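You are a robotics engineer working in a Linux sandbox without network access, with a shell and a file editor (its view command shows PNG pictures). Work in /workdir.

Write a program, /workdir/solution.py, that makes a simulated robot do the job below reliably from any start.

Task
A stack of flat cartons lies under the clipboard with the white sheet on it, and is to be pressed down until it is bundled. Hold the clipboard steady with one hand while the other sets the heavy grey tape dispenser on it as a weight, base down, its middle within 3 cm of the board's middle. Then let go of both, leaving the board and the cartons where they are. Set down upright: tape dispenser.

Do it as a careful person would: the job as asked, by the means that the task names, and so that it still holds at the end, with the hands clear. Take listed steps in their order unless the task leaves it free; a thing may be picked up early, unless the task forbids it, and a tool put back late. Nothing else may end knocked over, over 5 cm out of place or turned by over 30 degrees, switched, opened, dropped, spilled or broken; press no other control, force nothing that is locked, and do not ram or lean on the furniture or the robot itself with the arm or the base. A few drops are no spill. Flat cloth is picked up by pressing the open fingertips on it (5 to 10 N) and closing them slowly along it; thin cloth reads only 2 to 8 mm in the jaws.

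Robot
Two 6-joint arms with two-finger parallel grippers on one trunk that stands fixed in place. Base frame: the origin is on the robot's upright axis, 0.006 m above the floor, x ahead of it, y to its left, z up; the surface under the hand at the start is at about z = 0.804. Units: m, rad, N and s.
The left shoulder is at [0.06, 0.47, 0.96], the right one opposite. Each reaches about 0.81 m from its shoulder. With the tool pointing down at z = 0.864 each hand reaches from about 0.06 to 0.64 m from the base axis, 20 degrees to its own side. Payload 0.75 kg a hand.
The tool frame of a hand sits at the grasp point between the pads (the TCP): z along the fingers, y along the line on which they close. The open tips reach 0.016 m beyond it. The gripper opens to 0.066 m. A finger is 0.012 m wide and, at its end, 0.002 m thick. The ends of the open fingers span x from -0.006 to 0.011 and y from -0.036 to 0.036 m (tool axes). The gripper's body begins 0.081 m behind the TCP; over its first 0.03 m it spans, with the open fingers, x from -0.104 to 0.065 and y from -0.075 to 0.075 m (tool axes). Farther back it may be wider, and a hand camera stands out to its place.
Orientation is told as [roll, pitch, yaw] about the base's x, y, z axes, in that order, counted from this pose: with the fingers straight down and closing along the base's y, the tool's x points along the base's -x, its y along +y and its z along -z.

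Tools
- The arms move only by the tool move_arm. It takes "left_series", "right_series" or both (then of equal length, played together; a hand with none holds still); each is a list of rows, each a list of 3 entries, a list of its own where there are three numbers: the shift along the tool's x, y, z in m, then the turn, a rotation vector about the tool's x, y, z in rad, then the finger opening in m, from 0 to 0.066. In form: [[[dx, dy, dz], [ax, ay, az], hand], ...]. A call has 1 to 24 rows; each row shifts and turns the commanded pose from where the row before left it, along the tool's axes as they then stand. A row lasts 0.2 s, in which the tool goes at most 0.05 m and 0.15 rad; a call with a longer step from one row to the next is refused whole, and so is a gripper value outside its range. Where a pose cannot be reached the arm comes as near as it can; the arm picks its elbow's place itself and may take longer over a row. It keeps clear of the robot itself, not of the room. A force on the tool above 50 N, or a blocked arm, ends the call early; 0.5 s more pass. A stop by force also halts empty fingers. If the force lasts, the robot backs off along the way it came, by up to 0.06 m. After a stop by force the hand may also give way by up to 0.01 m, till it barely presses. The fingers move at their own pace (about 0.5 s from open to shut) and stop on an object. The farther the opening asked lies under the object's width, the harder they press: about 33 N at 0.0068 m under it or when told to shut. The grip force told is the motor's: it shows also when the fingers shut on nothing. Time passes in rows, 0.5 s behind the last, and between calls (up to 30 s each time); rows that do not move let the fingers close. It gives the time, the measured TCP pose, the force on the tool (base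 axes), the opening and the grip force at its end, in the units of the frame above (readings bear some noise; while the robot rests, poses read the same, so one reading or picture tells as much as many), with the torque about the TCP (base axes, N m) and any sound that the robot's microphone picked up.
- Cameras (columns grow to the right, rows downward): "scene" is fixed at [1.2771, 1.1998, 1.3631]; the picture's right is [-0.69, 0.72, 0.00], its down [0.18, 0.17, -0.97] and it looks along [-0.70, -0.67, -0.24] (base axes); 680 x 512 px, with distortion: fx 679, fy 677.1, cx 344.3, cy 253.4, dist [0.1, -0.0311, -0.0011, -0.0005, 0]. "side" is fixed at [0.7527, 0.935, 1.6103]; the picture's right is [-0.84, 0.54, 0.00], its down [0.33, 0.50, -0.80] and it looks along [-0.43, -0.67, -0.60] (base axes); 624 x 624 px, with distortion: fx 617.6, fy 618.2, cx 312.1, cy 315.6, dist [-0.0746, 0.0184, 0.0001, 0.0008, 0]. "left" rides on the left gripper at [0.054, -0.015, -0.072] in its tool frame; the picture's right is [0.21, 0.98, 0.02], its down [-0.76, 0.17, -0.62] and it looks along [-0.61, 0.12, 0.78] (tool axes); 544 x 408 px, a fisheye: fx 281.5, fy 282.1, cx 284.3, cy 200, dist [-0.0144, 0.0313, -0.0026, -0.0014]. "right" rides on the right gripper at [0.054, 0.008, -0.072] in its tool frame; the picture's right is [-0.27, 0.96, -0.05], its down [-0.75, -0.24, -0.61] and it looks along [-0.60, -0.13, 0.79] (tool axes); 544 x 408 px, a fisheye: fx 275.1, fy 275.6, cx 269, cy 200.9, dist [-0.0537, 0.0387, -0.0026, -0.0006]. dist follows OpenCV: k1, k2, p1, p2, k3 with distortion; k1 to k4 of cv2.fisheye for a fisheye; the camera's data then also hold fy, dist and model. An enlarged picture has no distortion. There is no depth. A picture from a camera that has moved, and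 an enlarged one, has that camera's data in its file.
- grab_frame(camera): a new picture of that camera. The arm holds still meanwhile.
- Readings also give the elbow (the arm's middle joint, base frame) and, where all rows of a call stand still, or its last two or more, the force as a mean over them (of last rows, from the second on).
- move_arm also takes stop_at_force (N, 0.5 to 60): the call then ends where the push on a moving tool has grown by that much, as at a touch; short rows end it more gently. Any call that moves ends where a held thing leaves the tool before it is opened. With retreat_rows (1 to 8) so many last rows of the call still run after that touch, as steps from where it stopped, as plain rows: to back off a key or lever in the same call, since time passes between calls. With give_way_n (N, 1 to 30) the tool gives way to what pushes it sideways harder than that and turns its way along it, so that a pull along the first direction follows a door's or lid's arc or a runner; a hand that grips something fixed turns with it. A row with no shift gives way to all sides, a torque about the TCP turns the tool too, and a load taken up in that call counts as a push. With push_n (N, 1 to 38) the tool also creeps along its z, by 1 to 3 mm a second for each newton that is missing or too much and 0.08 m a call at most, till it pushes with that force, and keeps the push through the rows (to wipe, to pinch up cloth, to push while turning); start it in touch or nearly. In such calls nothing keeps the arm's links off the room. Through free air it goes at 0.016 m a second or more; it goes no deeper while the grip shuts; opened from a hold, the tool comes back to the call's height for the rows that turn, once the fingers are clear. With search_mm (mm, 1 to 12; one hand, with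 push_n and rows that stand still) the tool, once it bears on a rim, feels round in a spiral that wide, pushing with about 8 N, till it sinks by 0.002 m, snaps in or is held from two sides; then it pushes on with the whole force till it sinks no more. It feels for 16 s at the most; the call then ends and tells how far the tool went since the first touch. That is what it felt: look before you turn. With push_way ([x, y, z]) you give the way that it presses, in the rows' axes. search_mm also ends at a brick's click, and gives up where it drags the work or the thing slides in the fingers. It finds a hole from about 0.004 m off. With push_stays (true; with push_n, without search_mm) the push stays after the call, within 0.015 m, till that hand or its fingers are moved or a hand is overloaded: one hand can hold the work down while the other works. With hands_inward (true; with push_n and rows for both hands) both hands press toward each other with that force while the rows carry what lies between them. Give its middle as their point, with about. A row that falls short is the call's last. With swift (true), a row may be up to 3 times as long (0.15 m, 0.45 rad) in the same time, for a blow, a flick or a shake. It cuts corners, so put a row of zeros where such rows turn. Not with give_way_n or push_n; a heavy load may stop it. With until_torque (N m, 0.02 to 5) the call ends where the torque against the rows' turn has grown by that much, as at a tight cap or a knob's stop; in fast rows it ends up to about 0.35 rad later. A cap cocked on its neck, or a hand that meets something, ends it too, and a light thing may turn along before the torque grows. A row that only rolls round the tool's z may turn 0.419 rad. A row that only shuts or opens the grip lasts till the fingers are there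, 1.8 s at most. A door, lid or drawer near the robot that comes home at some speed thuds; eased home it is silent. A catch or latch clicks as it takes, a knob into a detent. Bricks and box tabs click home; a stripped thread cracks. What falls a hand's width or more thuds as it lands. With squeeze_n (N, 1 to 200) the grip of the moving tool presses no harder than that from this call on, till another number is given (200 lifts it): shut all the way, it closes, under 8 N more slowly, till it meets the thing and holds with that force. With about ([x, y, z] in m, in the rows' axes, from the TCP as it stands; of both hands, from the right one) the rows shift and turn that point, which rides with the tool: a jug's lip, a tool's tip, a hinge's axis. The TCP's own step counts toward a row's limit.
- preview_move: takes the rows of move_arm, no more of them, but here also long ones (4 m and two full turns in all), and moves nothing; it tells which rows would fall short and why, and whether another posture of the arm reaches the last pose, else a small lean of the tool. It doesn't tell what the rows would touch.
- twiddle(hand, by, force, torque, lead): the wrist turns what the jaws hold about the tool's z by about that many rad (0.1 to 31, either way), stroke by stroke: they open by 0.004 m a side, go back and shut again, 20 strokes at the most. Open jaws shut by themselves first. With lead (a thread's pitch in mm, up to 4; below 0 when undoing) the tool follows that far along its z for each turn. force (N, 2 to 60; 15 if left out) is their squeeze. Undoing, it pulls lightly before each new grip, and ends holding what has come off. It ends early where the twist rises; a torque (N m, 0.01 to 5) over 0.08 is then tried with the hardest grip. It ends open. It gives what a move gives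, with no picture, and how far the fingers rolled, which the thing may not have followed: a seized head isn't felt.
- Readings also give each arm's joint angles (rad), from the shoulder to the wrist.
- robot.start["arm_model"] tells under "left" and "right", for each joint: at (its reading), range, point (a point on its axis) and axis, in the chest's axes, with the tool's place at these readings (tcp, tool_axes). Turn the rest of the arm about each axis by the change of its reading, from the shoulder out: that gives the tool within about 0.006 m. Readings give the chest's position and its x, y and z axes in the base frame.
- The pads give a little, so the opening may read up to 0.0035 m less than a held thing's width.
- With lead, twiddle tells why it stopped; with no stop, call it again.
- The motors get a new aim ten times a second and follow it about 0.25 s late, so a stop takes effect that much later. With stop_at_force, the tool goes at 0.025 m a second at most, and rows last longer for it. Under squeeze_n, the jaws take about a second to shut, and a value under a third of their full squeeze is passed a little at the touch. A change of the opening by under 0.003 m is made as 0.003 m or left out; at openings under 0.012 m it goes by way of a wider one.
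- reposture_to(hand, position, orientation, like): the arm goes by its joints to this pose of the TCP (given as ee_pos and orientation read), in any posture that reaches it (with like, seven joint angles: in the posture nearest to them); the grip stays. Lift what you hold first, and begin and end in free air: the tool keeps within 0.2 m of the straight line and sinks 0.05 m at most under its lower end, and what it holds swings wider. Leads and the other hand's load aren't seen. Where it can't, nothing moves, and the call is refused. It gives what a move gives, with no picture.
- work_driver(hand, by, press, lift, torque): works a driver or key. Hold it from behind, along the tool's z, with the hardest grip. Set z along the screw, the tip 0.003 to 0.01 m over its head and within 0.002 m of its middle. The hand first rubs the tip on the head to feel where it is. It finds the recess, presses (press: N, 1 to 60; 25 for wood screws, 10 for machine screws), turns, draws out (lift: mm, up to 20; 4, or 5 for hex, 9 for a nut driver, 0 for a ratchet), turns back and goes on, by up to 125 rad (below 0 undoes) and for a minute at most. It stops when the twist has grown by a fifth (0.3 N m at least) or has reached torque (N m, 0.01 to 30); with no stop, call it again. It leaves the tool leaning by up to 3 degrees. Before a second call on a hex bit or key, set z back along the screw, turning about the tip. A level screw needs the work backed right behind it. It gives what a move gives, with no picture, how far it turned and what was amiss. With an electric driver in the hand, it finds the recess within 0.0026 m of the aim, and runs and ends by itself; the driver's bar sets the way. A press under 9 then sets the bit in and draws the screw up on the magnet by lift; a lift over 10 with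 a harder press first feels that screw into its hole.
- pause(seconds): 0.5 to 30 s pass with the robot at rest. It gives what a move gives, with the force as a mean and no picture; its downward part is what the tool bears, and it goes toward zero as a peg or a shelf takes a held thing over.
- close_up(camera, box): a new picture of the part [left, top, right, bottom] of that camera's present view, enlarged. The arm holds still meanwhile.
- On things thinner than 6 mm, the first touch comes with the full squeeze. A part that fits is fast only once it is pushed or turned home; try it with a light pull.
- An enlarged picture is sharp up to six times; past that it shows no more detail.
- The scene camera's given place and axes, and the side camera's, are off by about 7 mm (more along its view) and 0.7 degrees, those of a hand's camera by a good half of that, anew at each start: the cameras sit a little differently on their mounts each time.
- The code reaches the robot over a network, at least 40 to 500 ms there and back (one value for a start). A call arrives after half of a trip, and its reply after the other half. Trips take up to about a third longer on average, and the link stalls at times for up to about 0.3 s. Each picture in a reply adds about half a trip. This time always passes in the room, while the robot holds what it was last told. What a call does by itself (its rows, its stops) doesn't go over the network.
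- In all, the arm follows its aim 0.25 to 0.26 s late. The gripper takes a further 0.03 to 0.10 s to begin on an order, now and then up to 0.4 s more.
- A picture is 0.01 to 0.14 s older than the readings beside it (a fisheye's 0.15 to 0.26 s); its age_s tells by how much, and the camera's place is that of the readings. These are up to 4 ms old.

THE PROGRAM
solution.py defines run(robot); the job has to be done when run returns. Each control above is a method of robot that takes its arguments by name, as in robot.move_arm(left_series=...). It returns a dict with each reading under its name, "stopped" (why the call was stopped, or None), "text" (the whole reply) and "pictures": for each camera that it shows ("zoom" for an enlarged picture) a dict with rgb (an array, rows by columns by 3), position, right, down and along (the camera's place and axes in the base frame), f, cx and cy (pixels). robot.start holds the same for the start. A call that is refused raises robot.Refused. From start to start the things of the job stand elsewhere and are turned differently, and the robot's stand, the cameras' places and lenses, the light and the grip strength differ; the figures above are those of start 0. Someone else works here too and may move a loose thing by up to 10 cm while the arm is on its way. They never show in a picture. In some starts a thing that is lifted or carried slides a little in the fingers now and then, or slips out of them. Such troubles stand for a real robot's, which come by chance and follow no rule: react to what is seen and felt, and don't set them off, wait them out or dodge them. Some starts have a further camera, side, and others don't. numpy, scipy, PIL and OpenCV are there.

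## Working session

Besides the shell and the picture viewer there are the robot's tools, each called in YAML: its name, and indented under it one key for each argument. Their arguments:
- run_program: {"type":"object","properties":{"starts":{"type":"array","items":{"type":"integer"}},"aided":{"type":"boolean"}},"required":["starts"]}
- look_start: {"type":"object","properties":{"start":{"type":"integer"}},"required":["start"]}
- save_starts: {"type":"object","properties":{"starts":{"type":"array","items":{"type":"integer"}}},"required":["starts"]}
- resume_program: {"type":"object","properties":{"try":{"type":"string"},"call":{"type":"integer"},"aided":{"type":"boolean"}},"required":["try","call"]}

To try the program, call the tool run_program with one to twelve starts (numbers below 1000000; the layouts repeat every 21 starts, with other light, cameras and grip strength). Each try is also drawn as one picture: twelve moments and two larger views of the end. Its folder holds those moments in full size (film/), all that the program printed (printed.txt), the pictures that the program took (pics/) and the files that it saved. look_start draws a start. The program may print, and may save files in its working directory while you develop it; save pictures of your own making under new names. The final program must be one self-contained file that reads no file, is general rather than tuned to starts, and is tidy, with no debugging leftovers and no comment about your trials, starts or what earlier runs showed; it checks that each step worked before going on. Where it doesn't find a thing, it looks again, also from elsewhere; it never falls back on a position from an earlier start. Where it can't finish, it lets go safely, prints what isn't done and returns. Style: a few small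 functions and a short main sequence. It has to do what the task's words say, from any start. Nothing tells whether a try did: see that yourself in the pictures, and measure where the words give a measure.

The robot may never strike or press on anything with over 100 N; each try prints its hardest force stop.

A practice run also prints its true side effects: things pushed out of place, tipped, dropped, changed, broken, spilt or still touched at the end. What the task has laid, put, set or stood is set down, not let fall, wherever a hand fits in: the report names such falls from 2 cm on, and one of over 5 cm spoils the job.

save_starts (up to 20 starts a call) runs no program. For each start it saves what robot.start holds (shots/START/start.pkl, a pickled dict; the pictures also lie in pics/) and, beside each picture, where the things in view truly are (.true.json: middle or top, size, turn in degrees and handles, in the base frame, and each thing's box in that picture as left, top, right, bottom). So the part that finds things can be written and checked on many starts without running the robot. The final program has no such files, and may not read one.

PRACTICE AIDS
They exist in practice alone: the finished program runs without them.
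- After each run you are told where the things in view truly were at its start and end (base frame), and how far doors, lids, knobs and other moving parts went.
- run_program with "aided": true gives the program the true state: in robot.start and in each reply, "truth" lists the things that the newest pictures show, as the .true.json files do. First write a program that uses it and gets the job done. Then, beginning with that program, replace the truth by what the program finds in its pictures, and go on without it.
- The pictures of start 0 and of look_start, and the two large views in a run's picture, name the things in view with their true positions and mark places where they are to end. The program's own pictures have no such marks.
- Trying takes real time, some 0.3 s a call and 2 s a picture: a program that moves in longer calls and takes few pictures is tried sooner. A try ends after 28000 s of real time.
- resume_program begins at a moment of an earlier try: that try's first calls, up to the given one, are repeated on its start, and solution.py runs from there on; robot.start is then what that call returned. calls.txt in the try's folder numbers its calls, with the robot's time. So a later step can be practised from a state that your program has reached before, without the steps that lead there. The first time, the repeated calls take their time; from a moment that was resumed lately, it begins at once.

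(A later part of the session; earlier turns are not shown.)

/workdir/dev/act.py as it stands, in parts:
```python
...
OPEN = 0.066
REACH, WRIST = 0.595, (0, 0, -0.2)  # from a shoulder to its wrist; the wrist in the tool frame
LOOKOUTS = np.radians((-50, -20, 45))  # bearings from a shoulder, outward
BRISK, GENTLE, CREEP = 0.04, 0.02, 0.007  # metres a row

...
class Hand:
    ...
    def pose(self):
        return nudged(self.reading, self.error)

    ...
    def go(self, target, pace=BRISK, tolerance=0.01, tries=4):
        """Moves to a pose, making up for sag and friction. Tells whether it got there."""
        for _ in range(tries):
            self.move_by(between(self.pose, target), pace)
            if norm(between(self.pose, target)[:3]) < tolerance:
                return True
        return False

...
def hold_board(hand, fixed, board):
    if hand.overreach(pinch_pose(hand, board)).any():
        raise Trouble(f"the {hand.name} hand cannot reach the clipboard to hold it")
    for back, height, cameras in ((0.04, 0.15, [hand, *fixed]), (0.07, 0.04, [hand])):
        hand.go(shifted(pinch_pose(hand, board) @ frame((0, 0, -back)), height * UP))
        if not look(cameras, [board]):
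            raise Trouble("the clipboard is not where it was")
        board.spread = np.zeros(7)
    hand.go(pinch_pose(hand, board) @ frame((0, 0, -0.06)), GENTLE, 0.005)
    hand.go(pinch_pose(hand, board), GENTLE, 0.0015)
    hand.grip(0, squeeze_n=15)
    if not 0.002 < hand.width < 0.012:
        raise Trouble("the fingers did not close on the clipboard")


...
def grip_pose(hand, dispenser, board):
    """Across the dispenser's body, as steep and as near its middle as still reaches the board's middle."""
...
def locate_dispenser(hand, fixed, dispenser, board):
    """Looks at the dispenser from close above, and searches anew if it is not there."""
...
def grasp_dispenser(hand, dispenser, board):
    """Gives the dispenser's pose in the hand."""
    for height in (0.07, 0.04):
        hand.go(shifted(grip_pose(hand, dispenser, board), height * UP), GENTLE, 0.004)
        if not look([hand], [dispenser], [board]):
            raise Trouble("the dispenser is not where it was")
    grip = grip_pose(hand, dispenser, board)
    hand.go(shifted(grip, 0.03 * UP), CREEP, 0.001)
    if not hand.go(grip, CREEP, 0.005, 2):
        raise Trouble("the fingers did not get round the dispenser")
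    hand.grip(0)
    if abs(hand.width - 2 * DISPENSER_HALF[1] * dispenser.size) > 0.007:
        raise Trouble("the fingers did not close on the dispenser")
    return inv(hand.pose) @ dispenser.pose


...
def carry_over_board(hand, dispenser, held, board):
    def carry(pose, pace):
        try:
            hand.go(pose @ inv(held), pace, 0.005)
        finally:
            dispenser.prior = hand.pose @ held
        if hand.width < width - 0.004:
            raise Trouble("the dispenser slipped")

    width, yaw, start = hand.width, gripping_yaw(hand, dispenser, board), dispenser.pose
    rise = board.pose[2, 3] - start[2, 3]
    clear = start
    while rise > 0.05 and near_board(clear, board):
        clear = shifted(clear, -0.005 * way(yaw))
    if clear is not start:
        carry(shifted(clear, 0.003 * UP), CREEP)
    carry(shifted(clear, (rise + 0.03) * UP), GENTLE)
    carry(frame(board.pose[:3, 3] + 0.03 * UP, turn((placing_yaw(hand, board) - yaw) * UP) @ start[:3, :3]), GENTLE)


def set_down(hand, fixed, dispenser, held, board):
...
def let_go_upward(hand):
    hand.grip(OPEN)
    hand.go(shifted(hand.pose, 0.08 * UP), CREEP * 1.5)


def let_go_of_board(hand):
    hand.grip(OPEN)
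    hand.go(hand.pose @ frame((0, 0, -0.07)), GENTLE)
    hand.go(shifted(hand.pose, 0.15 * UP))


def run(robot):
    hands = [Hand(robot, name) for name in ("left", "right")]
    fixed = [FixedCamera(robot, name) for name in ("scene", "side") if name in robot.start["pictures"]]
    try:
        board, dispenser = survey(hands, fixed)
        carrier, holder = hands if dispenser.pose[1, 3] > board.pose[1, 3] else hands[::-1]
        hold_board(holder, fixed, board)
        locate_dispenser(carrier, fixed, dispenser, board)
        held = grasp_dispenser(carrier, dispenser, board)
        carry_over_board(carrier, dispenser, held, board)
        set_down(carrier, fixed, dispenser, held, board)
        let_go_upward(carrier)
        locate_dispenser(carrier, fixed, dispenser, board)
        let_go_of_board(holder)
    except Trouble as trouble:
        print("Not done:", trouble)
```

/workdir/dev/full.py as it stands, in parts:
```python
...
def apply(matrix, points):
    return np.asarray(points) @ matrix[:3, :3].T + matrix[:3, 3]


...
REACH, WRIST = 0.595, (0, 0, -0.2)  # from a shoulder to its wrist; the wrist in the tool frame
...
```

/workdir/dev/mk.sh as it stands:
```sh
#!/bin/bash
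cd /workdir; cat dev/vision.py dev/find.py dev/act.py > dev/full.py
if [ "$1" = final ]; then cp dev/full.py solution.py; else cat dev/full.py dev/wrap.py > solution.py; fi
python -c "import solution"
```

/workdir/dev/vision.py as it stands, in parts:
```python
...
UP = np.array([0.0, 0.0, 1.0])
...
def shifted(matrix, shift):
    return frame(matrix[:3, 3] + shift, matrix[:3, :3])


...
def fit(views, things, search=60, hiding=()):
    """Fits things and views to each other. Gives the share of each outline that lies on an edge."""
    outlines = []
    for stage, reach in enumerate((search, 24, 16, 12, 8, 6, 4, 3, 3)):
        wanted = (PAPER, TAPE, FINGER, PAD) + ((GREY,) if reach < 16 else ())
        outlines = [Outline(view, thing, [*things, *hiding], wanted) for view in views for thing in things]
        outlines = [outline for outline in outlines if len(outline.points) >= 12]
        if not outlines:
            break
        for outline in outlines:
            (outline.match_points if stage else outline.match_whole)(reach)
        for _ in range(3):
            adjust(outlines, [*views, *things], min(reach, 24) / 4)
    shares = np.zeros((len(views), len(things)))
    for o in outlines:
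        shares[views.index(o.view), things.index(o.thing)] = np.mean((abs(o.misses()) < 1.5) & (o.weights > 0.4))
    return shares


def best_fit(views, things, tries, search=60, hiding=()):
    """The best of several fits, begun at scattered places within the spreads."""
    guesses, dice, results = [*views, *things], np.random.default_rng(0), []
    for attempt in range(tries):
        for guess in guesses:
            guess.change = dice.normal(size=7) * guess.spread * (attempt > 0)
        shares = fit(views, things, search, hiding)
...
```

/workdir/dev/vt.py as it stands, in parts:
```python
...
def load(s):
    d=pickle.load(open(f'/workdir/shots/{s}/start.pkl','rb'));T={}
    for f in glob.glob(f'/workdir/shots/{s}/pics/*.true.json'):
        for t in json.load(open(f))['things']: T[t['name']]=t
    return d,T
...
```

```bash
cd /workdir; cut -c1-330 runs/007_start1/log.txt; echo; cut -c1-330 runs/007_start3/log.txt; ls runs/007_start1/pics runs/007_start1/film
```

```text
 T[531 169 759] y-111.0 t0 C[477 -81 820] y175.0 t0 s 0.959375
   FIT 4 survey [0.99 1.00 1.00 1.00] views [0.4 -0.2 -0.3][1.0 0.2 -0.7] [0.3 0.5 -0.8][-0.3 0.2 -1.1] [1.4 2.3 0.6][-0.6 -0.5 0.3] [-2.4 -2.8 0.9][0.1 0.4 0.2] things [475.3 -82.3 819.5]y-94.6 t0.0 s0.953 
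5 26s r hold_board by [41 -75 -96] at [354.6 -241.5 975.1] miss[2.0 2.6 6.5][0.0 -1.5 -0.9] lag [2 3 6] F [4 2 9] w 0.0661 0.1   
   FIT 8 hold_board [1.00 1.00 1.00] views [0.4 -1.5 1.9][0.8 0.9 1.0] [0.1 2.1 0.5][-0.1 -0.2 -0.0] [-0.7 -0.1 -1.3][-0.0 0.0 -0.2] things [475.6 -81.6 819.5]y-94.7 t0.0 s0.953 
9 30s r hold_board by [-18 -26 -117] at [335.0 -268.8 858.3] miss[-2.2 -0.0 -1.9][-0.2 0.5 -0.3] lag [-0 3 5] F [-3 2 12] w 0.0661 0.1   
   FIT 10 hold_board [0.93] views [-0.2 0.1 0.6][-0.1 -0.2 -0.2] things [475.6 -81.6 819.5]y-94.7 t0.0 s0.953 
11 32s r hold_board by [8 9 -39] at [344.5 -261.5 819.1] miss[2.1 -1.2 -0.5][0.0 0.3 -0.2] lag [2 1 4] F [-2 -3 12] w 0.0661 0.0   
12 34s r hold_board by [29 53 -3] at [369.5 -210.2 810.2] miss[-3.9 -1.2 -6.3][-0.3 0.6 0.1] lag [-2 0 -2] F [-8 -5 -2] w 0.0661 0.0   
13 35s r hold_board by [4 1 6] at [371.6 -209.3 811.2] miss[-1.8 -0.3 -5.3][-0.3 0.5 0.1] lag [-4 -0 -7] F [-9 -3 -9] w 0.0661 0.1   
14 36s r hold_board by [2 0 5] at [375.1 -207.9 816.9] miss[1.7 1.1 0.4][0.1 -0.1 -0.4] lag [-2 1 -7] F [-4 -3 -11] w 0.0661 0.2   
15 37s r hold_board by [-2 -1 -0] at [373.9 -207.7 817.0] miss[0.5 1.3 0.5][0.0 -0.2 0.1] lag [-1 2 -7] F [-0 2 -10] w 0.0661 0.0   
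16 42s r hold_board/grip by [0 0 0] at [373.9 -207.9 817.9]  lag [-1 2 -6] F [-2 -1 -7] w 0.0038 16.8    C[478 -81 820] y175.0 t1
18 48s l locate_dispenser by [227 85 -146] at [550.8 222.1 889.5] miss[-2.1 -1.8 1.5][1.0 1.1 -0.0] lag [-2 -2 2] F [-26 11 -2] w 0.0661 0.0   
   FIT 19 locate_dispenser [0.90 0.99] views [-2.7 -3.2 2.9][-0.4 0.1 -0.3] things [528.9 166.8 728.0]y-111.4 t0.0 s0.953 [475.6 -81.6 819.5]y-94.7 t0.0 s0.953 
20 53s l grasp_dispenser by [-14 -38 -69] at [538.4 179.9 826.8] miss[4.0 -0.8 3.8][0.1 -0.1 -0.2] lag [2 -3 5] F [1 -0 3] w 0.0661 0.1   
21 54s l grasp_dispenser by [-4 1 -4] at [532.4 181.5 816.4] miss[-2.0 0.8 -6.6][-0.1 0.7 -0.1] lag [-0 -2 -1] F [12 -4 2] w 0.0661 0.2   
22 55s l grasp_dispenser by [2 -1 7] at [532.5 182.5 815.6] miss[-1.9 1.8 -7.4][0.4 0.9 0.4] lag [-2 -0 -9] F [-5 2 -1] w 0.0661 0.0   
23 56s l grasp_dispenser by [2 -2 7] at [532.5 182.7 815.7] miss[-1.9 2.0 -7.3][0.3 0.9 0.2] lag [-4 2 -16] F [-4 2 -6] w 0.0661 0.1   
   FIT 24 grasp_dispenser [0.84] views [-0.0 0.0 0.0][-0.9 -0.6 -0.0] things [529.2 166.4 728.0]y-111.3 t0.0 s0.953 
25 59s l grasp_dispenser by [2 -2 -23] at [536.5 178.9 811.3] miss[1.8 -1.5 18.3][-0.8 -1.5 -0.3] lag [-2 0 2] F [-18 8 3] w 0.0661 0.0   
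26 60s l grasp_dispenser by [-2 1 -18] at [534.6 179.7 792.6] miss[-0.1 -0.7 -0.4][-0.2 -0.3 -0.3] lag [-2 -0 2] F [-23 8 4] w 0.0661 0.1   
   FIT 27 grasp_dispenser [0.83] views [0.0 -0.0 0.3][-0.5 0.3 -0.0] things [529.2 166.5 728.0]y-111.2 t0.0 s0.953 
28 63s l grasp_dispenser by [-0 1 -10] at [534.8 180.8 784.2] miss[0.2 0.3 1.2][0.1 0.1 0.0] lag [-2 0 3] F [-21 9 4] w 0.0661 0.0   
29 64s l grasp_dispenser by [-0 -0 -1] at [534.3 180.4 782.4] miss[-0.3 -0.1 -0.6][0.3 0.2 0.0] lag [-2 -0 3] F [-16 6 5] w 0.0661 0.0   
30 67s l grasp_dispenser by [0 0 -29] at [534.7 180.4 752.6] miss[0.1 -0.1 -0.4][0.2 0.0 0.1] lag [-2 -0 2] F [-20 8 6] w 0.0661 0.0   
31 68s l grasp_dispenser/grip by [0 0 0] at [534.9 180.4 752.6]  lag [-2 -0 2] F [-16 7 6] w 0.0554 32.7   
32 70s l carry_over_board/carry by [0 -0 122] at [515.5 189.0 757.6] miss[-19.4 8.6 -116.5][3.0 6.1 -0.2] lag [0 0 0] F [-7 3 -2] w 0.0554 32.9 stopped in row 8 (left hand): the force on the tool passed its limit at 50 N (the readings are from after the stop); the commanded pose is now the measured one   T[513 178 765] y-111.0 t

 T[502 246 737] y-83.0 t0 C[451 -73 795] y178.0 t0 s 0.9312499999999999
   FIT 4 survey [1.00 1.00 0.98 1.00] views [0.6 -2.6 -1.0][2.1 -5.2 -0.3] [-2.8 1.4 1.1][-0.9 0.0 2.0] [1.6 1.0 1.2][-0.0 0.3 -0.1] [1.4 0.6 -1.4][-0.4 0.3 -0.0] things [444.7 -69.1 795.2]y-92.4 t0.0 s0.927 
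5 27s r hold_board by [2 -122 -61] at [335.1 -231.0 949.0] miss[0.8 2.5 4.7][1.6 1.1 2.0] lag [1 2 5] F [2 2 7] w 0.0659 0.0   
   FIT 8 hold_board [1.00 1.00 1.00] views [-1.1 2.2 2.7][1.3 -2.6 -0.8] [0.0 -1.7 -0.0][-0.0 0.0 0.1] [1.4 -0.9 -0.3][-0.1 0.1 0.2] things [444.9 -72.8 795.2]y-92.3 t0.0 s0.927 
9 31s r hold_board by [-12 -36 -116] at [322.4 -264.3 836.5] miss[-0.0 0.4 0.7][-0.1 0.4 -0.4] lag [1 3 5] F [-3 2 11] w 0.0659 0.1   
   FIT 10 hold_board [1.00] views [-0.5 -2.1 2.1][-0.1 -0.1 -0.3] things [444.9 -72.8 795.2]y-92.3 t0.0 s0.927 
11 33s r hold_board by [5 11 -43] at [326.9 -256.2 794.8] miss[0.5 -0.7 -0.6][-0.3 -0.1 -0.0] lag [1 2 5] F [-1 -3 11] w 0.0659 0.1   
12 35s r hold_board by [24 55 -3] at [348.9 -202.4 786.7] miss[-1.7 -1.7 -5.6][-0.1 0.4 -0.1] lag [-0 1 -1] F [-6 -2 -0] w 0.0659 0.0   
13 36s r hold_board by [2 2 6] at [349.0 -200.6 786.6] miss[-1.6 0.1 -5.7][-0.3 1.2 -0.0] lag [-2 1 -6] F [-7 -4 -10] w 0.0659 0.0   
14 37s r hold_board by [2 -0 6] at [351.2 -199.8 792.1] miss[0.6 0.9 -0.2][-0.0 0.1 0.1] lag [-1 2 -7] F [-0 0 -12] w 0.0659 0.0   
15 41s r hold_board/grip by [0 0 0] at [351.7 -199.5 793.1]  lag [-1 2 -6] F [-0 1 -7] w 0.0037 15.7    C[451 -73 796] y178.0 t0
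16 46s l locate_dispenser by [165 172 -194] at [488.0 307.9 869.7] miss[-2.8 -2.6 3.5][6.7 -2.4 0.1] lag [-3 -3 3] F [-17 5 1] w 0.0659 0.0   
   FIT 17 locate_dispenser [0.89 0.98] views [-4.9 0.6 2.1][2.0 1.1 -2.6] things [497.5 246.8 706.2]y-83.7 t0.0 s0.927 [444.9 -72.8 795.2]y-92.3 t0.0 s0.927 
18 52s l grasp_dispenser by [13 -47 -71] at [501.2 260.5 804.6] miss[5.4 -1.3 3.4][-0.5 0.0 -2.9] lag [3 -4 7] F [5 -1 6] w 0.0659 0.0    T[457 161 737] y-84.0 t0
19 53s l grasp_dispenser by [-5 1 -3] at [493.0 263.5 791.1] miss[-2.8 1.7 -10.1][0.2 1.1 0.3] lag [-0 -2 -3] F [12 -1 -2] w 0.0659 0.1   
20 54s l grasp_dispenser by [3 -2 10] at [491.9 263.2 791.3] miss[-3.9 1.4 -9.9][0.1 1.1 0.3] lag [-4 -1 -13] F [18 -3 -8] w 0.0659 0.0   
21 55s l grasp_dispenser by [4 -1 10] at [492.9 262.3 797.1] miss[-2.9 0.5 -4.1][0.1 0.6 -0.2] lag [-7 -0 -17] F [-2 0 -9] w 0.0659 0.0   
   FIT 22 grasp_dispenser [0.25] views [2.9 2.7 0.9][1.0 -1.7 0.3] things [465.3 216.5 706.2]y-84.7 t0.0 s0.927 
runs/007_start1/film:
00_0s.png
01_2s.png
02_26s.png
03_32s.png
04_37s.png
05_47s.png
06_47s.png
07_53s.png
08_59s.png
09_64s.png
10_70s.png
11_70s.png

runs/007_start1/pics:
000_left.json
000_left.png
000_right.json
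000_right.png
000_scene.json
000_scene.png
000_side.json
000_side.png
001_left.json
001_left.png
002_right.json
002_right.png
003_scene.json
003_scene.png
004_side.json
004_side.png
007_right.json
007_right.png
008_zoom.json
008_zoom.png
009_zoom.json
009_zoom.png
011_right.json
011_right.png
023_left.json
023_left.png
029_left.json
029_left.png
033_left.json
033_left.png
```

View /workdir/runs/007_start1/film.png

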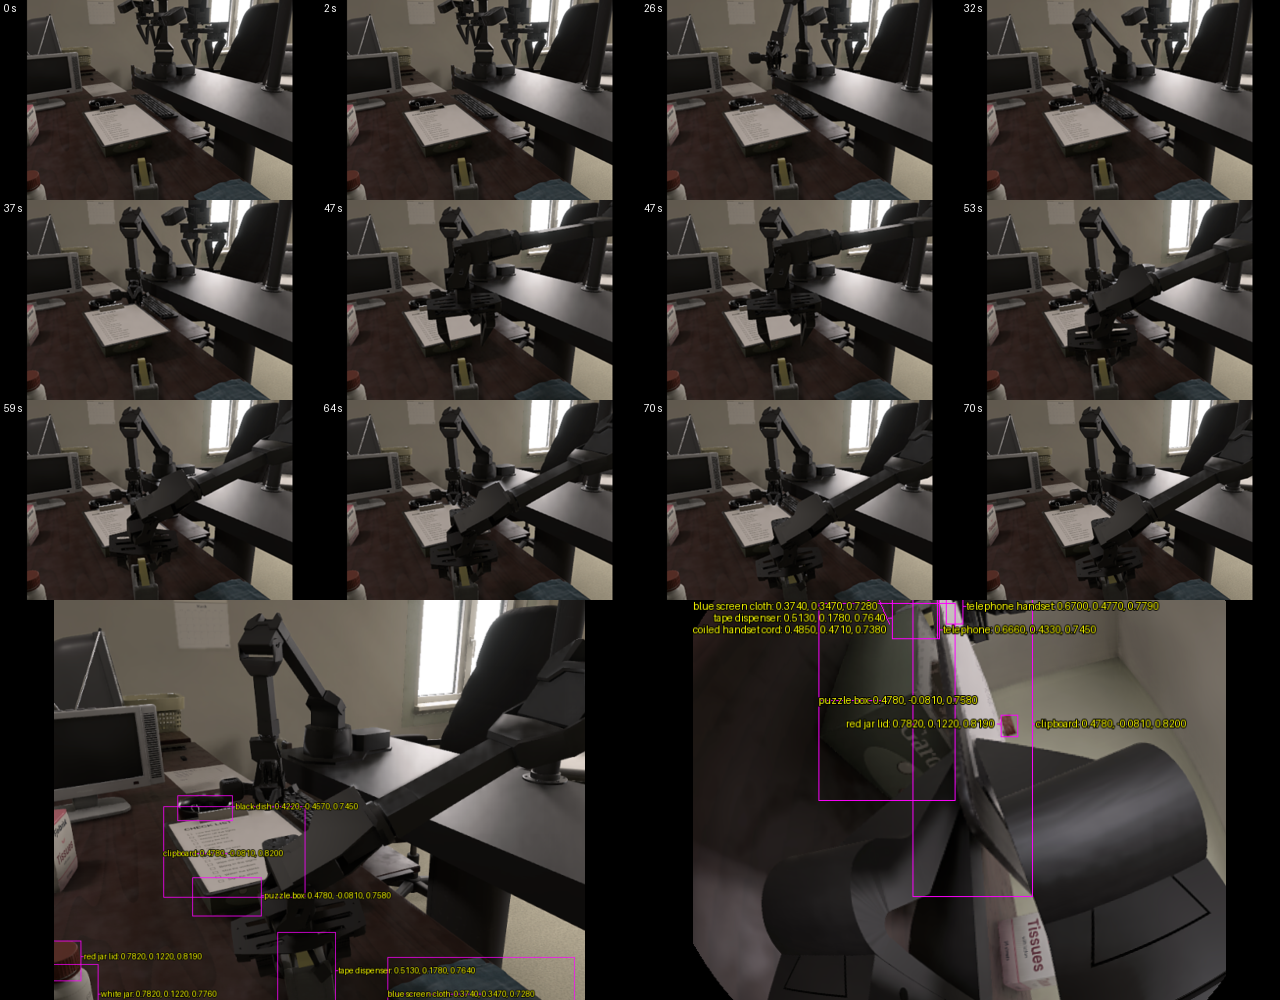

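```bash
cd /workdir; python - <<'E'
import pickle,numpy as np,sys
sys.path.insert(0,'dev')
from full import *
np.set_printoptions(precision=3,suppress=True,linewidth=200)
for run in ('007_start1','007_start3'):
  L=pickle.load(open(f'runs/{run}/log.pkl','rb'))
  for e in L:
    if e[0]=='move' and e[2]=='left':
        r=e[6];print(e[1],'cmd',round(norm(apply(e[3],WRIST)-[.06,.47,.96]),3),'read',round(norm(apply(e[4],WRIST)-[.06,.47,.96]),3),r['left_joint angles'],r['left_force'],r['left_wrist_torque'],r['left_elbow'])
  if run=='007_start1':print(r['text'])
d=pickle.load(open('shots/1/start.pkl','rb'))
for k,v in d['arm_model']['left'].items(): print(k,np.array(v).round(3).tolist())
print(d['arm_model'].keys())
E
tail -3 runs/007_start1/calls.txt | cut -c1-600
```

```text
18 cmd 0.566 read 0.565 [0.412, 0.778, 0.0, 0.941, 0.157, 1.431, -1.539] [-25.6, 11.4, -2.5] [-0.09, -0.37, 0.07] [0.2921, 0.3692, 1.132]
20 cmd 0.549 read 0.551 [0.356, 0.881, 0.0, 1.058, 0.562, 1.25, -1.77] [0.6, -0.4, 3.1] [0.09, -0.25, 0.12] [0.3132, 0.3759, 1.105]
21 cmd 0.544 read 0.546 [0.354, 0.883, 0.0, 1.094, 0.574, 1.227, -1.789] [11.6, -4.0, 1.5] [0.17, 0.26, -0.21] [0.3131, 0.3759, 1.1039]
22 cmd 0.545 read 0.546 [0.354, 0.883, 0.0, 1.096, 0.569, 1.227, -1.777] [-4.8, 1.8, -1.2] [-0.2, -0.01, 0.07] [0.3131, 0.3759, 1.1039]
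23 cmd 0.545 read 0.546 [0.354, 0.883, 0.0, 1.096, 0.567, 1.227, -1.78] [-3.7, 1.5, -5.6] [-0.1, -0.12, 0.13] [0.3131, 0.3759, 1.1039]
25 cmd 0.547 read 0.546 [0.361, 0.89, 0.0, 1.096, 0.567, 1.194, -1.799] [-18.5, 8.4, 3.4] [-0.05, 0.36, -0.1] [0.3129, 0.374, 1.1028]
26 cmd 0.549 read 0.548 [0.361, 0.93, 0.0, 1.08, 0.565, 1.19, -1.798] [-23.1, 7.7, 3.5] [-0.12, -0.21, 0.14] [0.318, 0.372, 1.0911]
28 cmd 0.549 read 0.548 [0.365, 0.946, 0.0, 1.079, 0.555, 1.178, -1.789] [-21.4, 8.6, 4.0] [-0.1, 0.09, 0.01] [0.3199, 0.371, 1.0869]
29 cmd 0.548 read 0.548 [0.365, 0.949, 0.0, 1.079, 0.555, 1.178, -1.789] [-16.0, 6.2, 4.7] [-0.03, 0.28, -0.12] [0.3199, 0.371, 1.0862]
30 cmd 0.549 read 0.549 [0.365, 1.007, 0.0, 1.072, 0.565, 1.133, -1.819] [-19.6, 8.2, 6.3] [0.16, 0.23, -0.17] [0.3272, 0.368, 1.07]
31 cmd 0.549 read 0.549 [0.365, 1.007, 0.0, 1.072, 0.565, 1.131, -1.819] [-16.3, 7.2, 6.0] [0.09, 0.34, -0.17] [0.3272, 0.368, 1.07]
32 cmd 0.549 read 0.549 [0.365, 0.998, 0.0, 1.07, 0.531, 1.241, -1.745] [-6.7, 2.6, -1.5] [-0.02, 0.3, -0.04] [0.3259, 0.368, 1.072]
time: 70.1
left_ee_pos: [0.5178, 0.1924, 0.7547]
left_orientation: [-0.144, -0.494, -1.855]
left_force: [-6.7, 2.6, -1.5]
left_wrist_torque: [-0.02, 0.3, -0.04]
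left_width: 0.0554
left_gripper_force: 32.9
left_joint angles: [0.365, 0.998, 0.0, 1.07, 0.531, 1.241, -1.745]
left_elbow: [0.3259, 0.368, 1.072]
right_ee_pos: [0.3734, -0.2068, 0.8167]
right_orientation: [1.525, -0.019, -0.532]
right_force: [0.0, -0.2, 2.9]
right_wrist_torque: [-0.28, 0.15, 0.04]
right_width: 0.0038
right_gripper_force: 16.9
right_joint angles: [0.407, 0.806, 0.0, 2.424, 2.51, 1.597, -1.644]
right_elbow: [0.297, -0.3682, 1.125]
left joints allow a turn about the tool's z of: [1.222, -4.712]
chest position: [0.0001, -0.0, 0.96]
chest axes: [[1.0, 0.0, -0.0001], [0.0, 1.0, 0.0], [0.0001, 0.0, 1.0]]
stops so far: 1, the hardest at 50 N
stopped in row 8 (left hand): the force on the tool passed its limit at 50 N (the readings are from after the stop); the commanded pose is now the measured one
16 cmd 0.472 read 0.471 [0.323, 0.466, 0.0, 1.559, 0.084, 1.127, -1.171] [-16.8, 5.2, 1.3] [0.05, 0.3, 0.04] [0.238, 0.4101, 1.2011]
18 cmd 0.455 read 0.456 [0.208, 0.648, 0.0, 1.63, 0.787, 0.901, -1.751] [4.9, -1.4, 5.6] [0.05, 0.11, -0.14] [0.284, 0.423, 1.163]
19 cmd 0.444 read 0.446 [0.211, 0.648, 0.0, 1.682, 0.805, 0.845, -1.728] [12.1, -1.3, -2.1] [-0.05, 0.34, -0.28] [0.2831, 0.4219, 1.1629]
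20 cmd 0.445 read 0.445 [0.213, 0.646, 0.0, 1.689, 0.808, 0.843, -1.731] [18.3, -3.2, -8.5] [-0.04, 0.34, -0.28] [0.2828, 0.422, 1.1641]
21 cmd 0.447 read 0.446 [0.213, 0.634, 0.0, 1.686, 0.805, 0.852, -1.73] [-1.7, 0.1, -9.0] [0.03, -0.24, 0.19] [0.2808, 0.4221, 1.1659]
at [0.894, 0.234, 0.0, 1.352, -0.001, 1.572, 0.892]
range [[-3.054, 3.054], [-1.815, 1.222], [0.0, 0.0], [0.035, 3.107], [-3.054, 3.054], [-1.833, 2.199], [-3.054, 3.054]]
point [[0.06, 0.47, -0.048], [0.06, 0.47, 0.0], [0.06, 0.47, 0.0], [0.14, 0.371, 0.278], [0.265, 0.215, 0.275], [0.328, 0.137, 0.274], [0.327, 0.138, 0.169]]
axis [[0.0, 0.0, -1.0], [0.78, 0.626, 0.0], [0.0, 0.0, 0.0], [0.78, 0.626, 0.0], [-0.626, 0.78, 0.015], [0.78, 0.626, 0.0], [0.01, -0.013, 1.0]]
30 66.7 s move_arm
31 68.0 s move_arm
32 70.1 s move_armTraceback (most recent call last):
  File "<stdin>", line 12, in <module>
numpy._core._exceptions._UFuncOutputCastingError: Cannot cast ufunc 'multiply' output from dtype('float64') to dtype('bool') with casting rule 'same_kind'
```

```bash
cd /workdir; tail -1 runs/007_start1/log.txt | cut -c300-; cat > solution.py <<'E'
import numpy as np
from scipy.spatial.transform import Rotation as R
DOWN=np.diag([-1.,1,-1])
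def run(robot):
    r=robot.start
    A=R.from_euler('xyz',r['left_orientation']).as_matrix()@DOWN
    for k in range(10):
        r=robot.move_arm(left_series=[[(A.T@[0,0,.005]).tolist(),[0,0,0],0]]*2)
        t=[t for t in r['truth'] if t['name']=='tape dispenser']
        print(r['left_ee_pos'],r['left_joint angles'],r['left_force'],r['left_width'],t and (t[0]['centre'][2],t[0]['tilt']),r['stopped'])
        if r['stopped']: break
E
```

```text
 one   T[513 178 765] y-111.0 t7
```

resume_program:
  try: "007_start1"
  call: 31
  aided: true

```text
start 1: the program ran to its end; ended at 79 s after 10 calls; force stops 0; side effects: tape dispenser is still touched; clipboard is still touched; picture: runs/008_start1/film.png
truly, at the start (base frame, m): tape dispenser middle [0.531, 0.169, 0.759], turned -111.0 degrees; clipboard middle [0.477, -0.081, 0.82], turned 175.0 degrees; puzzle box middle [0.477, -0.081, 0.758], turned 175.0 degrees; blue screen cloth middle [0.374, 0.347, 0.728], its own corners [[0.456, 0.417, 0.728], [0.308, 0.428, 0.728], [0.297, 0.282, 0.728], [0.443, 0.271, 0.727]], 100% lying open; computer mouse middle [0.467, -0.341, 0.742], turned -103.0 degrees; left mouse button middle [0.492, -0.333, 0.745], slid to -0.0 (shut 0.0, open 0.001); mouse wheel middle [0.492, -0.347, 0.746], turned to 0.0 degrees (shut 0.0, open 360.0); right mouse button middle [0.486, -0.36, 0.745], slid to -0.0 (shut 0.0, open 0.001); second binder clip lever middle [0.403, -0.456, 0.748], turned to -0.0 degrees (shut 0.0, open 38.0); binder clip middle [0.403, -0.451, 0.738], turned 1.0 degrees; black dish middle [0.422, -0.457, 0.745], turned 175.0 degrees; first binder clip lever middle [0.442, -0.458, 0.748], turned to -0.0 degrees (shut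 0.0, open 38.0)
truly, at the end (base frame, m): tape dispenser middle [0.524, 0.173, 0.823], turned -111.0 degrees; clipboard middle [0.478, -0.081, 0.82], turned 175.0 degrees; puzzle box middle [0.478, -0.081, 0.758], turned 175.0 degrees; computer mouse middle [0.467, -0.341, 0.742], turned -103.0 degrees; left mouse button middle [0.492, -0.333, 0.745], slid to -0.0 (shut 0.0, open 0.001); mouse wheel middle [0.492, -0.347, 0.746], turned to 0.0 degrees (shut 0.0, open 360.0); right mouse button middle [0.486, -0.36, 0.745], slid to -0.0 (shut 0.0, open 0.001); telephone flash key middle [0.616, 0.387, 0.759], slid to -0.0 (shut 0.0, open 0.002); blue screen cloth middle [0.374, 0.347, 0.728], its own corners [[0.456, 0.417, 0.728], [0.308, 0.428, 0.728], [0.297, 0.282, 0.728], [0.443, 0.271, 0.727]], 100% lying open; telephone redial key middle [0.618, 0.417, 0.759], slid to -0.0 (shut 0.0, open 0.002); top desk drawer middle [0.464, 0.076, 0.598], slid to 0.0 (shut 0.0, open 0.365); red jar lid middle [0.782, 0.122, 0.819], turned -85.0 degrees; black dish middle [0.422, -0.457, 0.745], turned 175.0 degrees; white jar middle [0.782, 0.122, 0.776], turned -85.0 degrees; first binder clip lever middle [0.442, -0.458, 0.748], turned to -0.0 degrees (shut 0.0, open 38.0); telephone middle [0.666, 0.433, 0.745], turned -95.0 degrees
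truly, parts that move: left mouse button slides from 0 (shut) to 1 (open) mm: -0 at the start, -0 to -0 on the way, -0 at the end; mouse wheel turns from 0 (shut) to 360 (open) degrees: 0 at the start, 0 to 0 on the way, 0 at the end; right mouse button slides from 0 (shut) to 1 (open) mm: -0 at the start, -0 to -0 on the way, -0 at the end; second binder clip lever turns from 0 (shut) to 38 (open) degrees: -0 at the start, -0 to -0 on the way, -0 at the end; first binder clip lever turns from 0 (shut) to 38 (open) degrees: -0 at the start, -0 to -0 on the way, -0 at the end; keyboard esc key slides from 0 (shut) to 3 (open) mm: -0 at the start, -0 to -0 on the way, -0 at the end; keyboard tick key slides from 0 (shut) to 3 (open) mm: -0 at the start, -0 to -0 on the way, -0 at the end; keyboard f one key slides from 0 (shut) to 3 (open) mm: -0 at the start, -0 to -0 on the way, -0 at the end
[0.537, 0.1838, 0.7497] [0.365, 1.007, 0.0, 1.07, 0.565, 1.131, -1.819] [11.5, -3.1, -3.6] 0.0554 (0.759, 0) None
[0.5346, 0.1848, 0.7503] [0.365, 1.005, 0.0, 1.072, 0.562, 1.147, -1.806] [-0.2, -0.8, -7.5] 0.0554 (0.76, 1) None
[0.5318, 0.1863, 0.7507] [0.365, 1.005, 0.0, 1.072, 0.559, 1.161, -1.796] [22.5, -9.1, -15.8] 0.0554 (0.76, 2) None
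[0.53, 0.1873, 0.7569] [0.365, 0.991, 0.0, 1.075, 0.55, 1.178, -1.787] [19.0, -8.3, -16.6] 0.0554 (0.767, 3) None
[0.5303, 0.1875, 0.7662] [0.365, 0.976, 0.0, 1.075, 0.546, 1.196, -1.778] [17.9, -7.4, -16.4] 0.0554 (0.776, 3) None
[0.5299, 0.1875, 0.7755] [0.365, 0.958, 0.0, 1.075, 0.541, 1.213, -1.766] [15.5, -6.7, -16.4] 0.0554 (0.785, 3) None
[0.5295, 0.1875, 0.785] [0.365, 0.941, 0.0, 1.075, 0.538, 1.229, -1.756] [7.3, -3.3, -15.3] 0.0554 (0.795, 3) None
[0.529, 0.1878, 0.7941] [0.365, 0.923, 0.0, 1.075, 0.536, 1.246, -1.745] [6.5, -3.3, -15.8] 0.0554 (0.804, 3) None
[0.5291, 0.1877, 0.8035] [0.365, 0.911, 0.0, 1.066, 0.531, 1.267, -1.731] [-2.1, 0.7, -15.5] 0.0554 (0.813, 3) None
[0.5293, 0.1876, 0.8137] [0.365, 0.894, 0.0, 1.063, 0.529, 1.283, -1.723] [1.6, -1.1, -15.3] 0.0554 (0.823, 3) None
```

```bash
cd /workdir; python - <<'E'
s=open('dev/act.py').read()
s=s.replace("BRISK, GENTLE, CREEP = 0.04, 0.02, 0.007","BRISK, GENTLE, CREEP = 0.03, 0.012, 0.006")
s=s.replace("REACH, WRIST = 0.595","REACH, WRIST = 0.58")
s=s.replace('''    for height in (0.07, 0.04):
        hand.go(shifted(grip_pose(hand, dispenser, board), height * UP), GENTLE, 0.004)''','''    for height in (0.075, 0.045):
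        hand.go(shifted(grip_pose(hand, dispenser, board), height * UP), GENTLE, 0.012)''')
s=s.replace('''    hand.go(shifted(grip, 0.03 * UP), CREEP, 0.001)
''','''    for height in (0.035, 0.027):
        hand.go(shifted(grip, height * UP), CREEP)
''')
s=s.replace("GENTLE, 0.0015)","GENTLE, 0.002, 6)").replace("0.002 < hand.width","0.0015 < hand.width")
s=s.replace("carry(shifted(clear, (rise + 0.03) * UP), GENTLE)","carry(shifted(clear, (rise + 0.035) * UP), CREEP)")
s=s.replace("hand.go(pose @ inv(held), pace, 0.005)","hand.go(pose @ inv(held), pace)")
a=s.index("        locate_dispenser(carrier, fixed, dispenser, board)\n        held")
b=s.index("        let_go_of_board(holder)")
s=s[:a]+'''        for _ in range(3):
            locate_dispenser(carrier, fixed, dispenser, board)
            if norm(dispenser.pose[:3, 3] - board.pose[:3, 3]) < 0.03:
                break
            try:
                held = grasp_dispenser(carrier, dispenser, board)
                carry_over_board(carrier, dispenser, held, board)
                set_down(carrier, fixed, dispenser, held, board)
            except Trouble as trouble:
                print("Trouble:", trouble)
                if carrier.opening == 0 and carrier.width > 0.01:
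                    raise
            let_go_upward(carrier)
'''+s[b:]
open('dev/act.py','w').write(s)
E
dev/mk.sh
cat > dev/lg.sh <<'E'
#!/bin/bash
# lg.sh run [from-pattern]
awk -v p="${2:-.}" '$0~p{f=1} f' /workdir/runs/$1/log.txt | sed -e 's/_dispenser//g; s/carry_over_board\///; s/ w 0.06[56][0-9]* 0\.[0-9] */ /; s/  */ /g; s/-0\([] ]\)/0\1/g' | cut -c1-${3:-260}
E
chmod +x dev/lg.sh
```

```text
(no output)
```

run_program:
  starts: [1,20]
  aided: true

```text
start 1: the program ran to its end; ended at 128 s after 51 calls; force stops 0; side effects: none; picture: runs/009_start1/film.png
truly, at the start (base frame, m): tape dispenser middle [0.531, 0.169, 0.759], turned -111.0 degrees; clipboard middle [0.477, -0.081, 0.82], turned 175.0 degrees; puzzle box middle [0.477, -0.081, 0.758], turned 175.0 degrees; blue screen cloth middle [0.374, 0.347, 0.728], its own corners [[0.456, 0.417, 0.728], [0.308, 0.428, 0.728], [0.297, 0.282, 0.728], [0.443, 0.271, 0.727]], 100% lying open; computer mouse middle [0.467, -0.341, 0.742], turned -103.0 degrees; left mouse button middle [0.492, -0.333, 0.745], slid to -0.0 (shut 0.0, open 0.001); mouse wheel middle [0.492, -0.347, 0.746], turned to 0.0 degrees (shut 0.0, open 360.0); right mouse button middle [0.486, -0.36, 0.745], slid to -0.0 (shut 0.0, open 0.001); second binder clip lever middle [0.403, -0.456, 0.748], turned to -0.0 degrees (shut 0.0, open 38.0); binder clip middle [0.403, -0.451, 0.738], turned 1.0 degrees; black dish middle [0.422, -0.457, 0.745], turned 175.0 degrees; first binder clip lever middle [0.442, -0.458, 0.748], turned to -0.0 degrees (shut 0.0, open 38.0)
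truly, at the end (base frame, m): tape dispenser middle [0.484, -0.081, 0.849], turned -54.0 degrees; clipboard middle [0.48, -0.084, 0.82], turned 175.0 degrees; puzzle box middle [0.48, -0.083, 0.758], turned 175.0 degrees; computer mouse middle [0.467, -0.341, 0.742], turned -103.0 degrees; left mouse button middle [0.492, -0.333, 0.745], slid to -0.0 (shut 0.0, open 0.001); black dish middle [0.422, -0.457, 0.745], turned 175.0 degrees; keyboard esc key middle [0.164, -0.385, 0.663], slid to -0.0 (shut 0.0, open 0.003); keyboard tick key middle [0.141, -0.382, 0.661], slid to -0.0 (shut 0.0, open 0.003); keyboard f one key middle [0.16, -0.421, 0.663], slid to -0.0 (shut 0.0, open 0.003); keyboard one key middle [0.138, -0.4, 0.661], slid to -0.0 (shut 0.0, open 0.003); keyboard f two key middle [0.158, -0.439, 0.663], slid to -0.0 (shut 0.0, open 0.003); keyboard tab key middle [0.122, -0.384, 0.66], slid to -0.0 (shut 0.0, open 0.003); top desk drawer middle [0.464, 0.076, 0.598], slid to 0.0 (shut 0.0, open 0.365); keyboard two key middle [0.136, -0.418, 0.661], slid to -0.0 (shut 0.0, open 0.003); keyboard q key middle [0.119, -0.407, 0.66], slid to -0.0 (shut 0.0, open 0.003); keyboard f three key middle [0.155, -0.458, 0.663], slid to -0.0 (shut 0.0, open 0.003)
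truly, parts that move: left mouse button slides from 0 (shut) to 1 (open) mm: -0 at the start, -0 to -0 on the way, -0 at the end; mouse wheel turns from 0 (shut) to 360 (open) degrees: 0 at the start, 0 to 0 on the way, 0 at the end; right mouse button slides from 0 (shut) to 1 (open) mm: -0 at the start, -0 to -0 on the way, -0 at the end; second binder clip lever turns from 0 (shut) to 38 (open) degrees: -0 at the start, -0 to -0 on the way, -0 at the end; first binder clip lever turns from 0 (shut) to 38 (open) degrees: -0 at the start, -0 to -0 on the way, -0 at the end; keyboard esc key slides from 0 (shut) to 3 (open) mm: -0 at the start, -0 to -0 on the way, -0 at the end; keyboard tick key slides from 0 (shut) to 3 (open) mm: -0 at the start, -0 to -0 on the way, -0 at the end; keyboard f one key slides from 0 (shut) to 3 (open) mm: -0 at the start, -0 to -0 on the way, -0 at the end

start 20: the program ran to its end; ended at 115 s after 41 calls; force stops 1, the hardest at 50 N; side effects: tape dispenser tipped; tape dispenser is still touched; clipboard is still touched; picture: runs/009_start20/film.png
truly, at the start (base frame, m): tape dispenser middle [0.577, 0.188, 0.833], turned -87.0 degrees; clipboard middle [0.557, -0.168, 0.899], turned -179.0 degrees; stereo power button middle [0.492, 0.864, 0.889], slid to -0.0 (shut 0.0, open 0.002); stereo source button middle [0.525, 0.865, 0.889], slid to -0.0 (shut 0.0, open 0.002); puzzle box middle [0.557, -0.168, 0.832], turned -179.0 degrees; stereo tuning knob middle [0.507, 0.924, 0.9], turned to 0.0 degrees (shut 0.0, open 270.0); stereo disc lid middle [0.63, 0.881, 0.89], turned to -0.0 degrees (shut 0.0, open 100.0); coiled handset cord middle [0.501, 0.434, 0.809]; music disc middle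 [0.63, 0.89, 0.88], turned -149.0 degrees; computer mouse middle [0.552, -0.45, 0.814], turned -83.0 degrees; left mouse button middle [0.574, -0.431, 0.817], slid to -0.0 (shut 0.0, open 0.001); mouse wheel middle [0.58, -0.446, 0.819], turned to 0.0 degrees (shut 0.0, open 360.0); stereo middle [0.632, 0.897, 0.962], turned 1.0 degrees; right mouse button middle [0.578, -0.461, 0.817], slid to -0.0 (shut 0.0, open 0.001); stereo back button middle [0.736, 0.841, 0.889], slid to -0.0 (shut 0.0, open 0.002)
truly, at the end (base frame, m): tape dispenser middle [0.512, -0.117, 0.929], turned 128.0 degrees; clipboard middle [0.559, -0.172, 0.909], turned -177.0 degrees; puzzle box middle [0.558, -0.168, 0.831], turned -179.0 degrees; left mouse button middle [0.574, -0.431, 0.817], slid to -0.0 (shut 0.0, open 0.001); computer mouse middle [0.552, -0.45, 0.814], turned -83.0 degrees; mouse wheel middle [0.58, -0.446, 0.819], turned to 0.0 degrees (shut 0.0, open 360.0); right mouse button middle [0.578, -0.461, 0.817], slid to -0.0 (shut 0.0, open 0.001); black dish middle [0.541, -0.583, 0.817], turned -179.0 degrees; keyboard tick key middle [0.226, -0.535, 0.725], slid to -0.0 (shut 0.0, open 0.004); tissue box middle [0.875, -0.138, 0.884], turned 112.0 degrees; keyboard one key middle [0.226, -0.555, 0.725], slid to -0.0 (shut 0.0, open 0.004); keyboard tab key middle [0.206, -0.539, 0.724], slid to -0.0 (shut 0.0, open 0.004); keyboard two key middle [0.225, -0.575, 0.725], slid to -0.0 (shut 0.0, open 0.004); keyboard q key middle [0.205, -0.564, 0.724], slid to -0.0 (shut 0.0, open 0.004); keyboard caps key middle [0.186, -0.542, 0.722], slid to -0.0 (shut 0.0, open 0.004); keyboard f three key middle [0.251, -0.615, 0.727], slid to -0.0 (shut 0.0, open 0.004)
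truly, parts that move: stereo power button slides from 0 (shut) to 2 (open) mm: -0 at the start, -0 to -0 on the way, -0 at the end; stereo source button slides from 0 (shut) to 2 (open) mm: -0 at the start, -0 to -0 on the way, -0 at the end; stereo tuning knob turns from 0 (shut) to 270 (open) degrees: 0 at the start, 0 to 0 on the way, 0 at the end; stereo disc lid turns from 0 (shut) to 100 (open) degrees: -0 at the start, -0 to -0 on the way, -0 at the end; left mouse button slides from 0 (shut) to 1 (open) mm: -0 at the start, -0 to -0 on the way, -0 at the end; mouse wheel turns from 0 (shut) to 360 (open) degrees: 0 at the start, 0 to 0 on the way, 0 at the end; right mouse button slides from 0 (shut) to 1 (open) mm: -0 at the start, -0 to -0 on the way, -0 at the end; stereo back button slides from 0 (shut) to 2 (open) mm: -0 at the start, -0 to -0 on the way, -0 at the end
Trouble: the left hand was stopped: stopped in row 3 (left hand): the force on the tool passed its limit at 50 N (the readings are from after the stop); the commanded pose is now the measured one
Not done: the left hand was stopped: stopped in row 3 (left hand): the force on the tool passed its limit at 50 N (the readings are from after the stop); the commanded pose is now the measured one
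```

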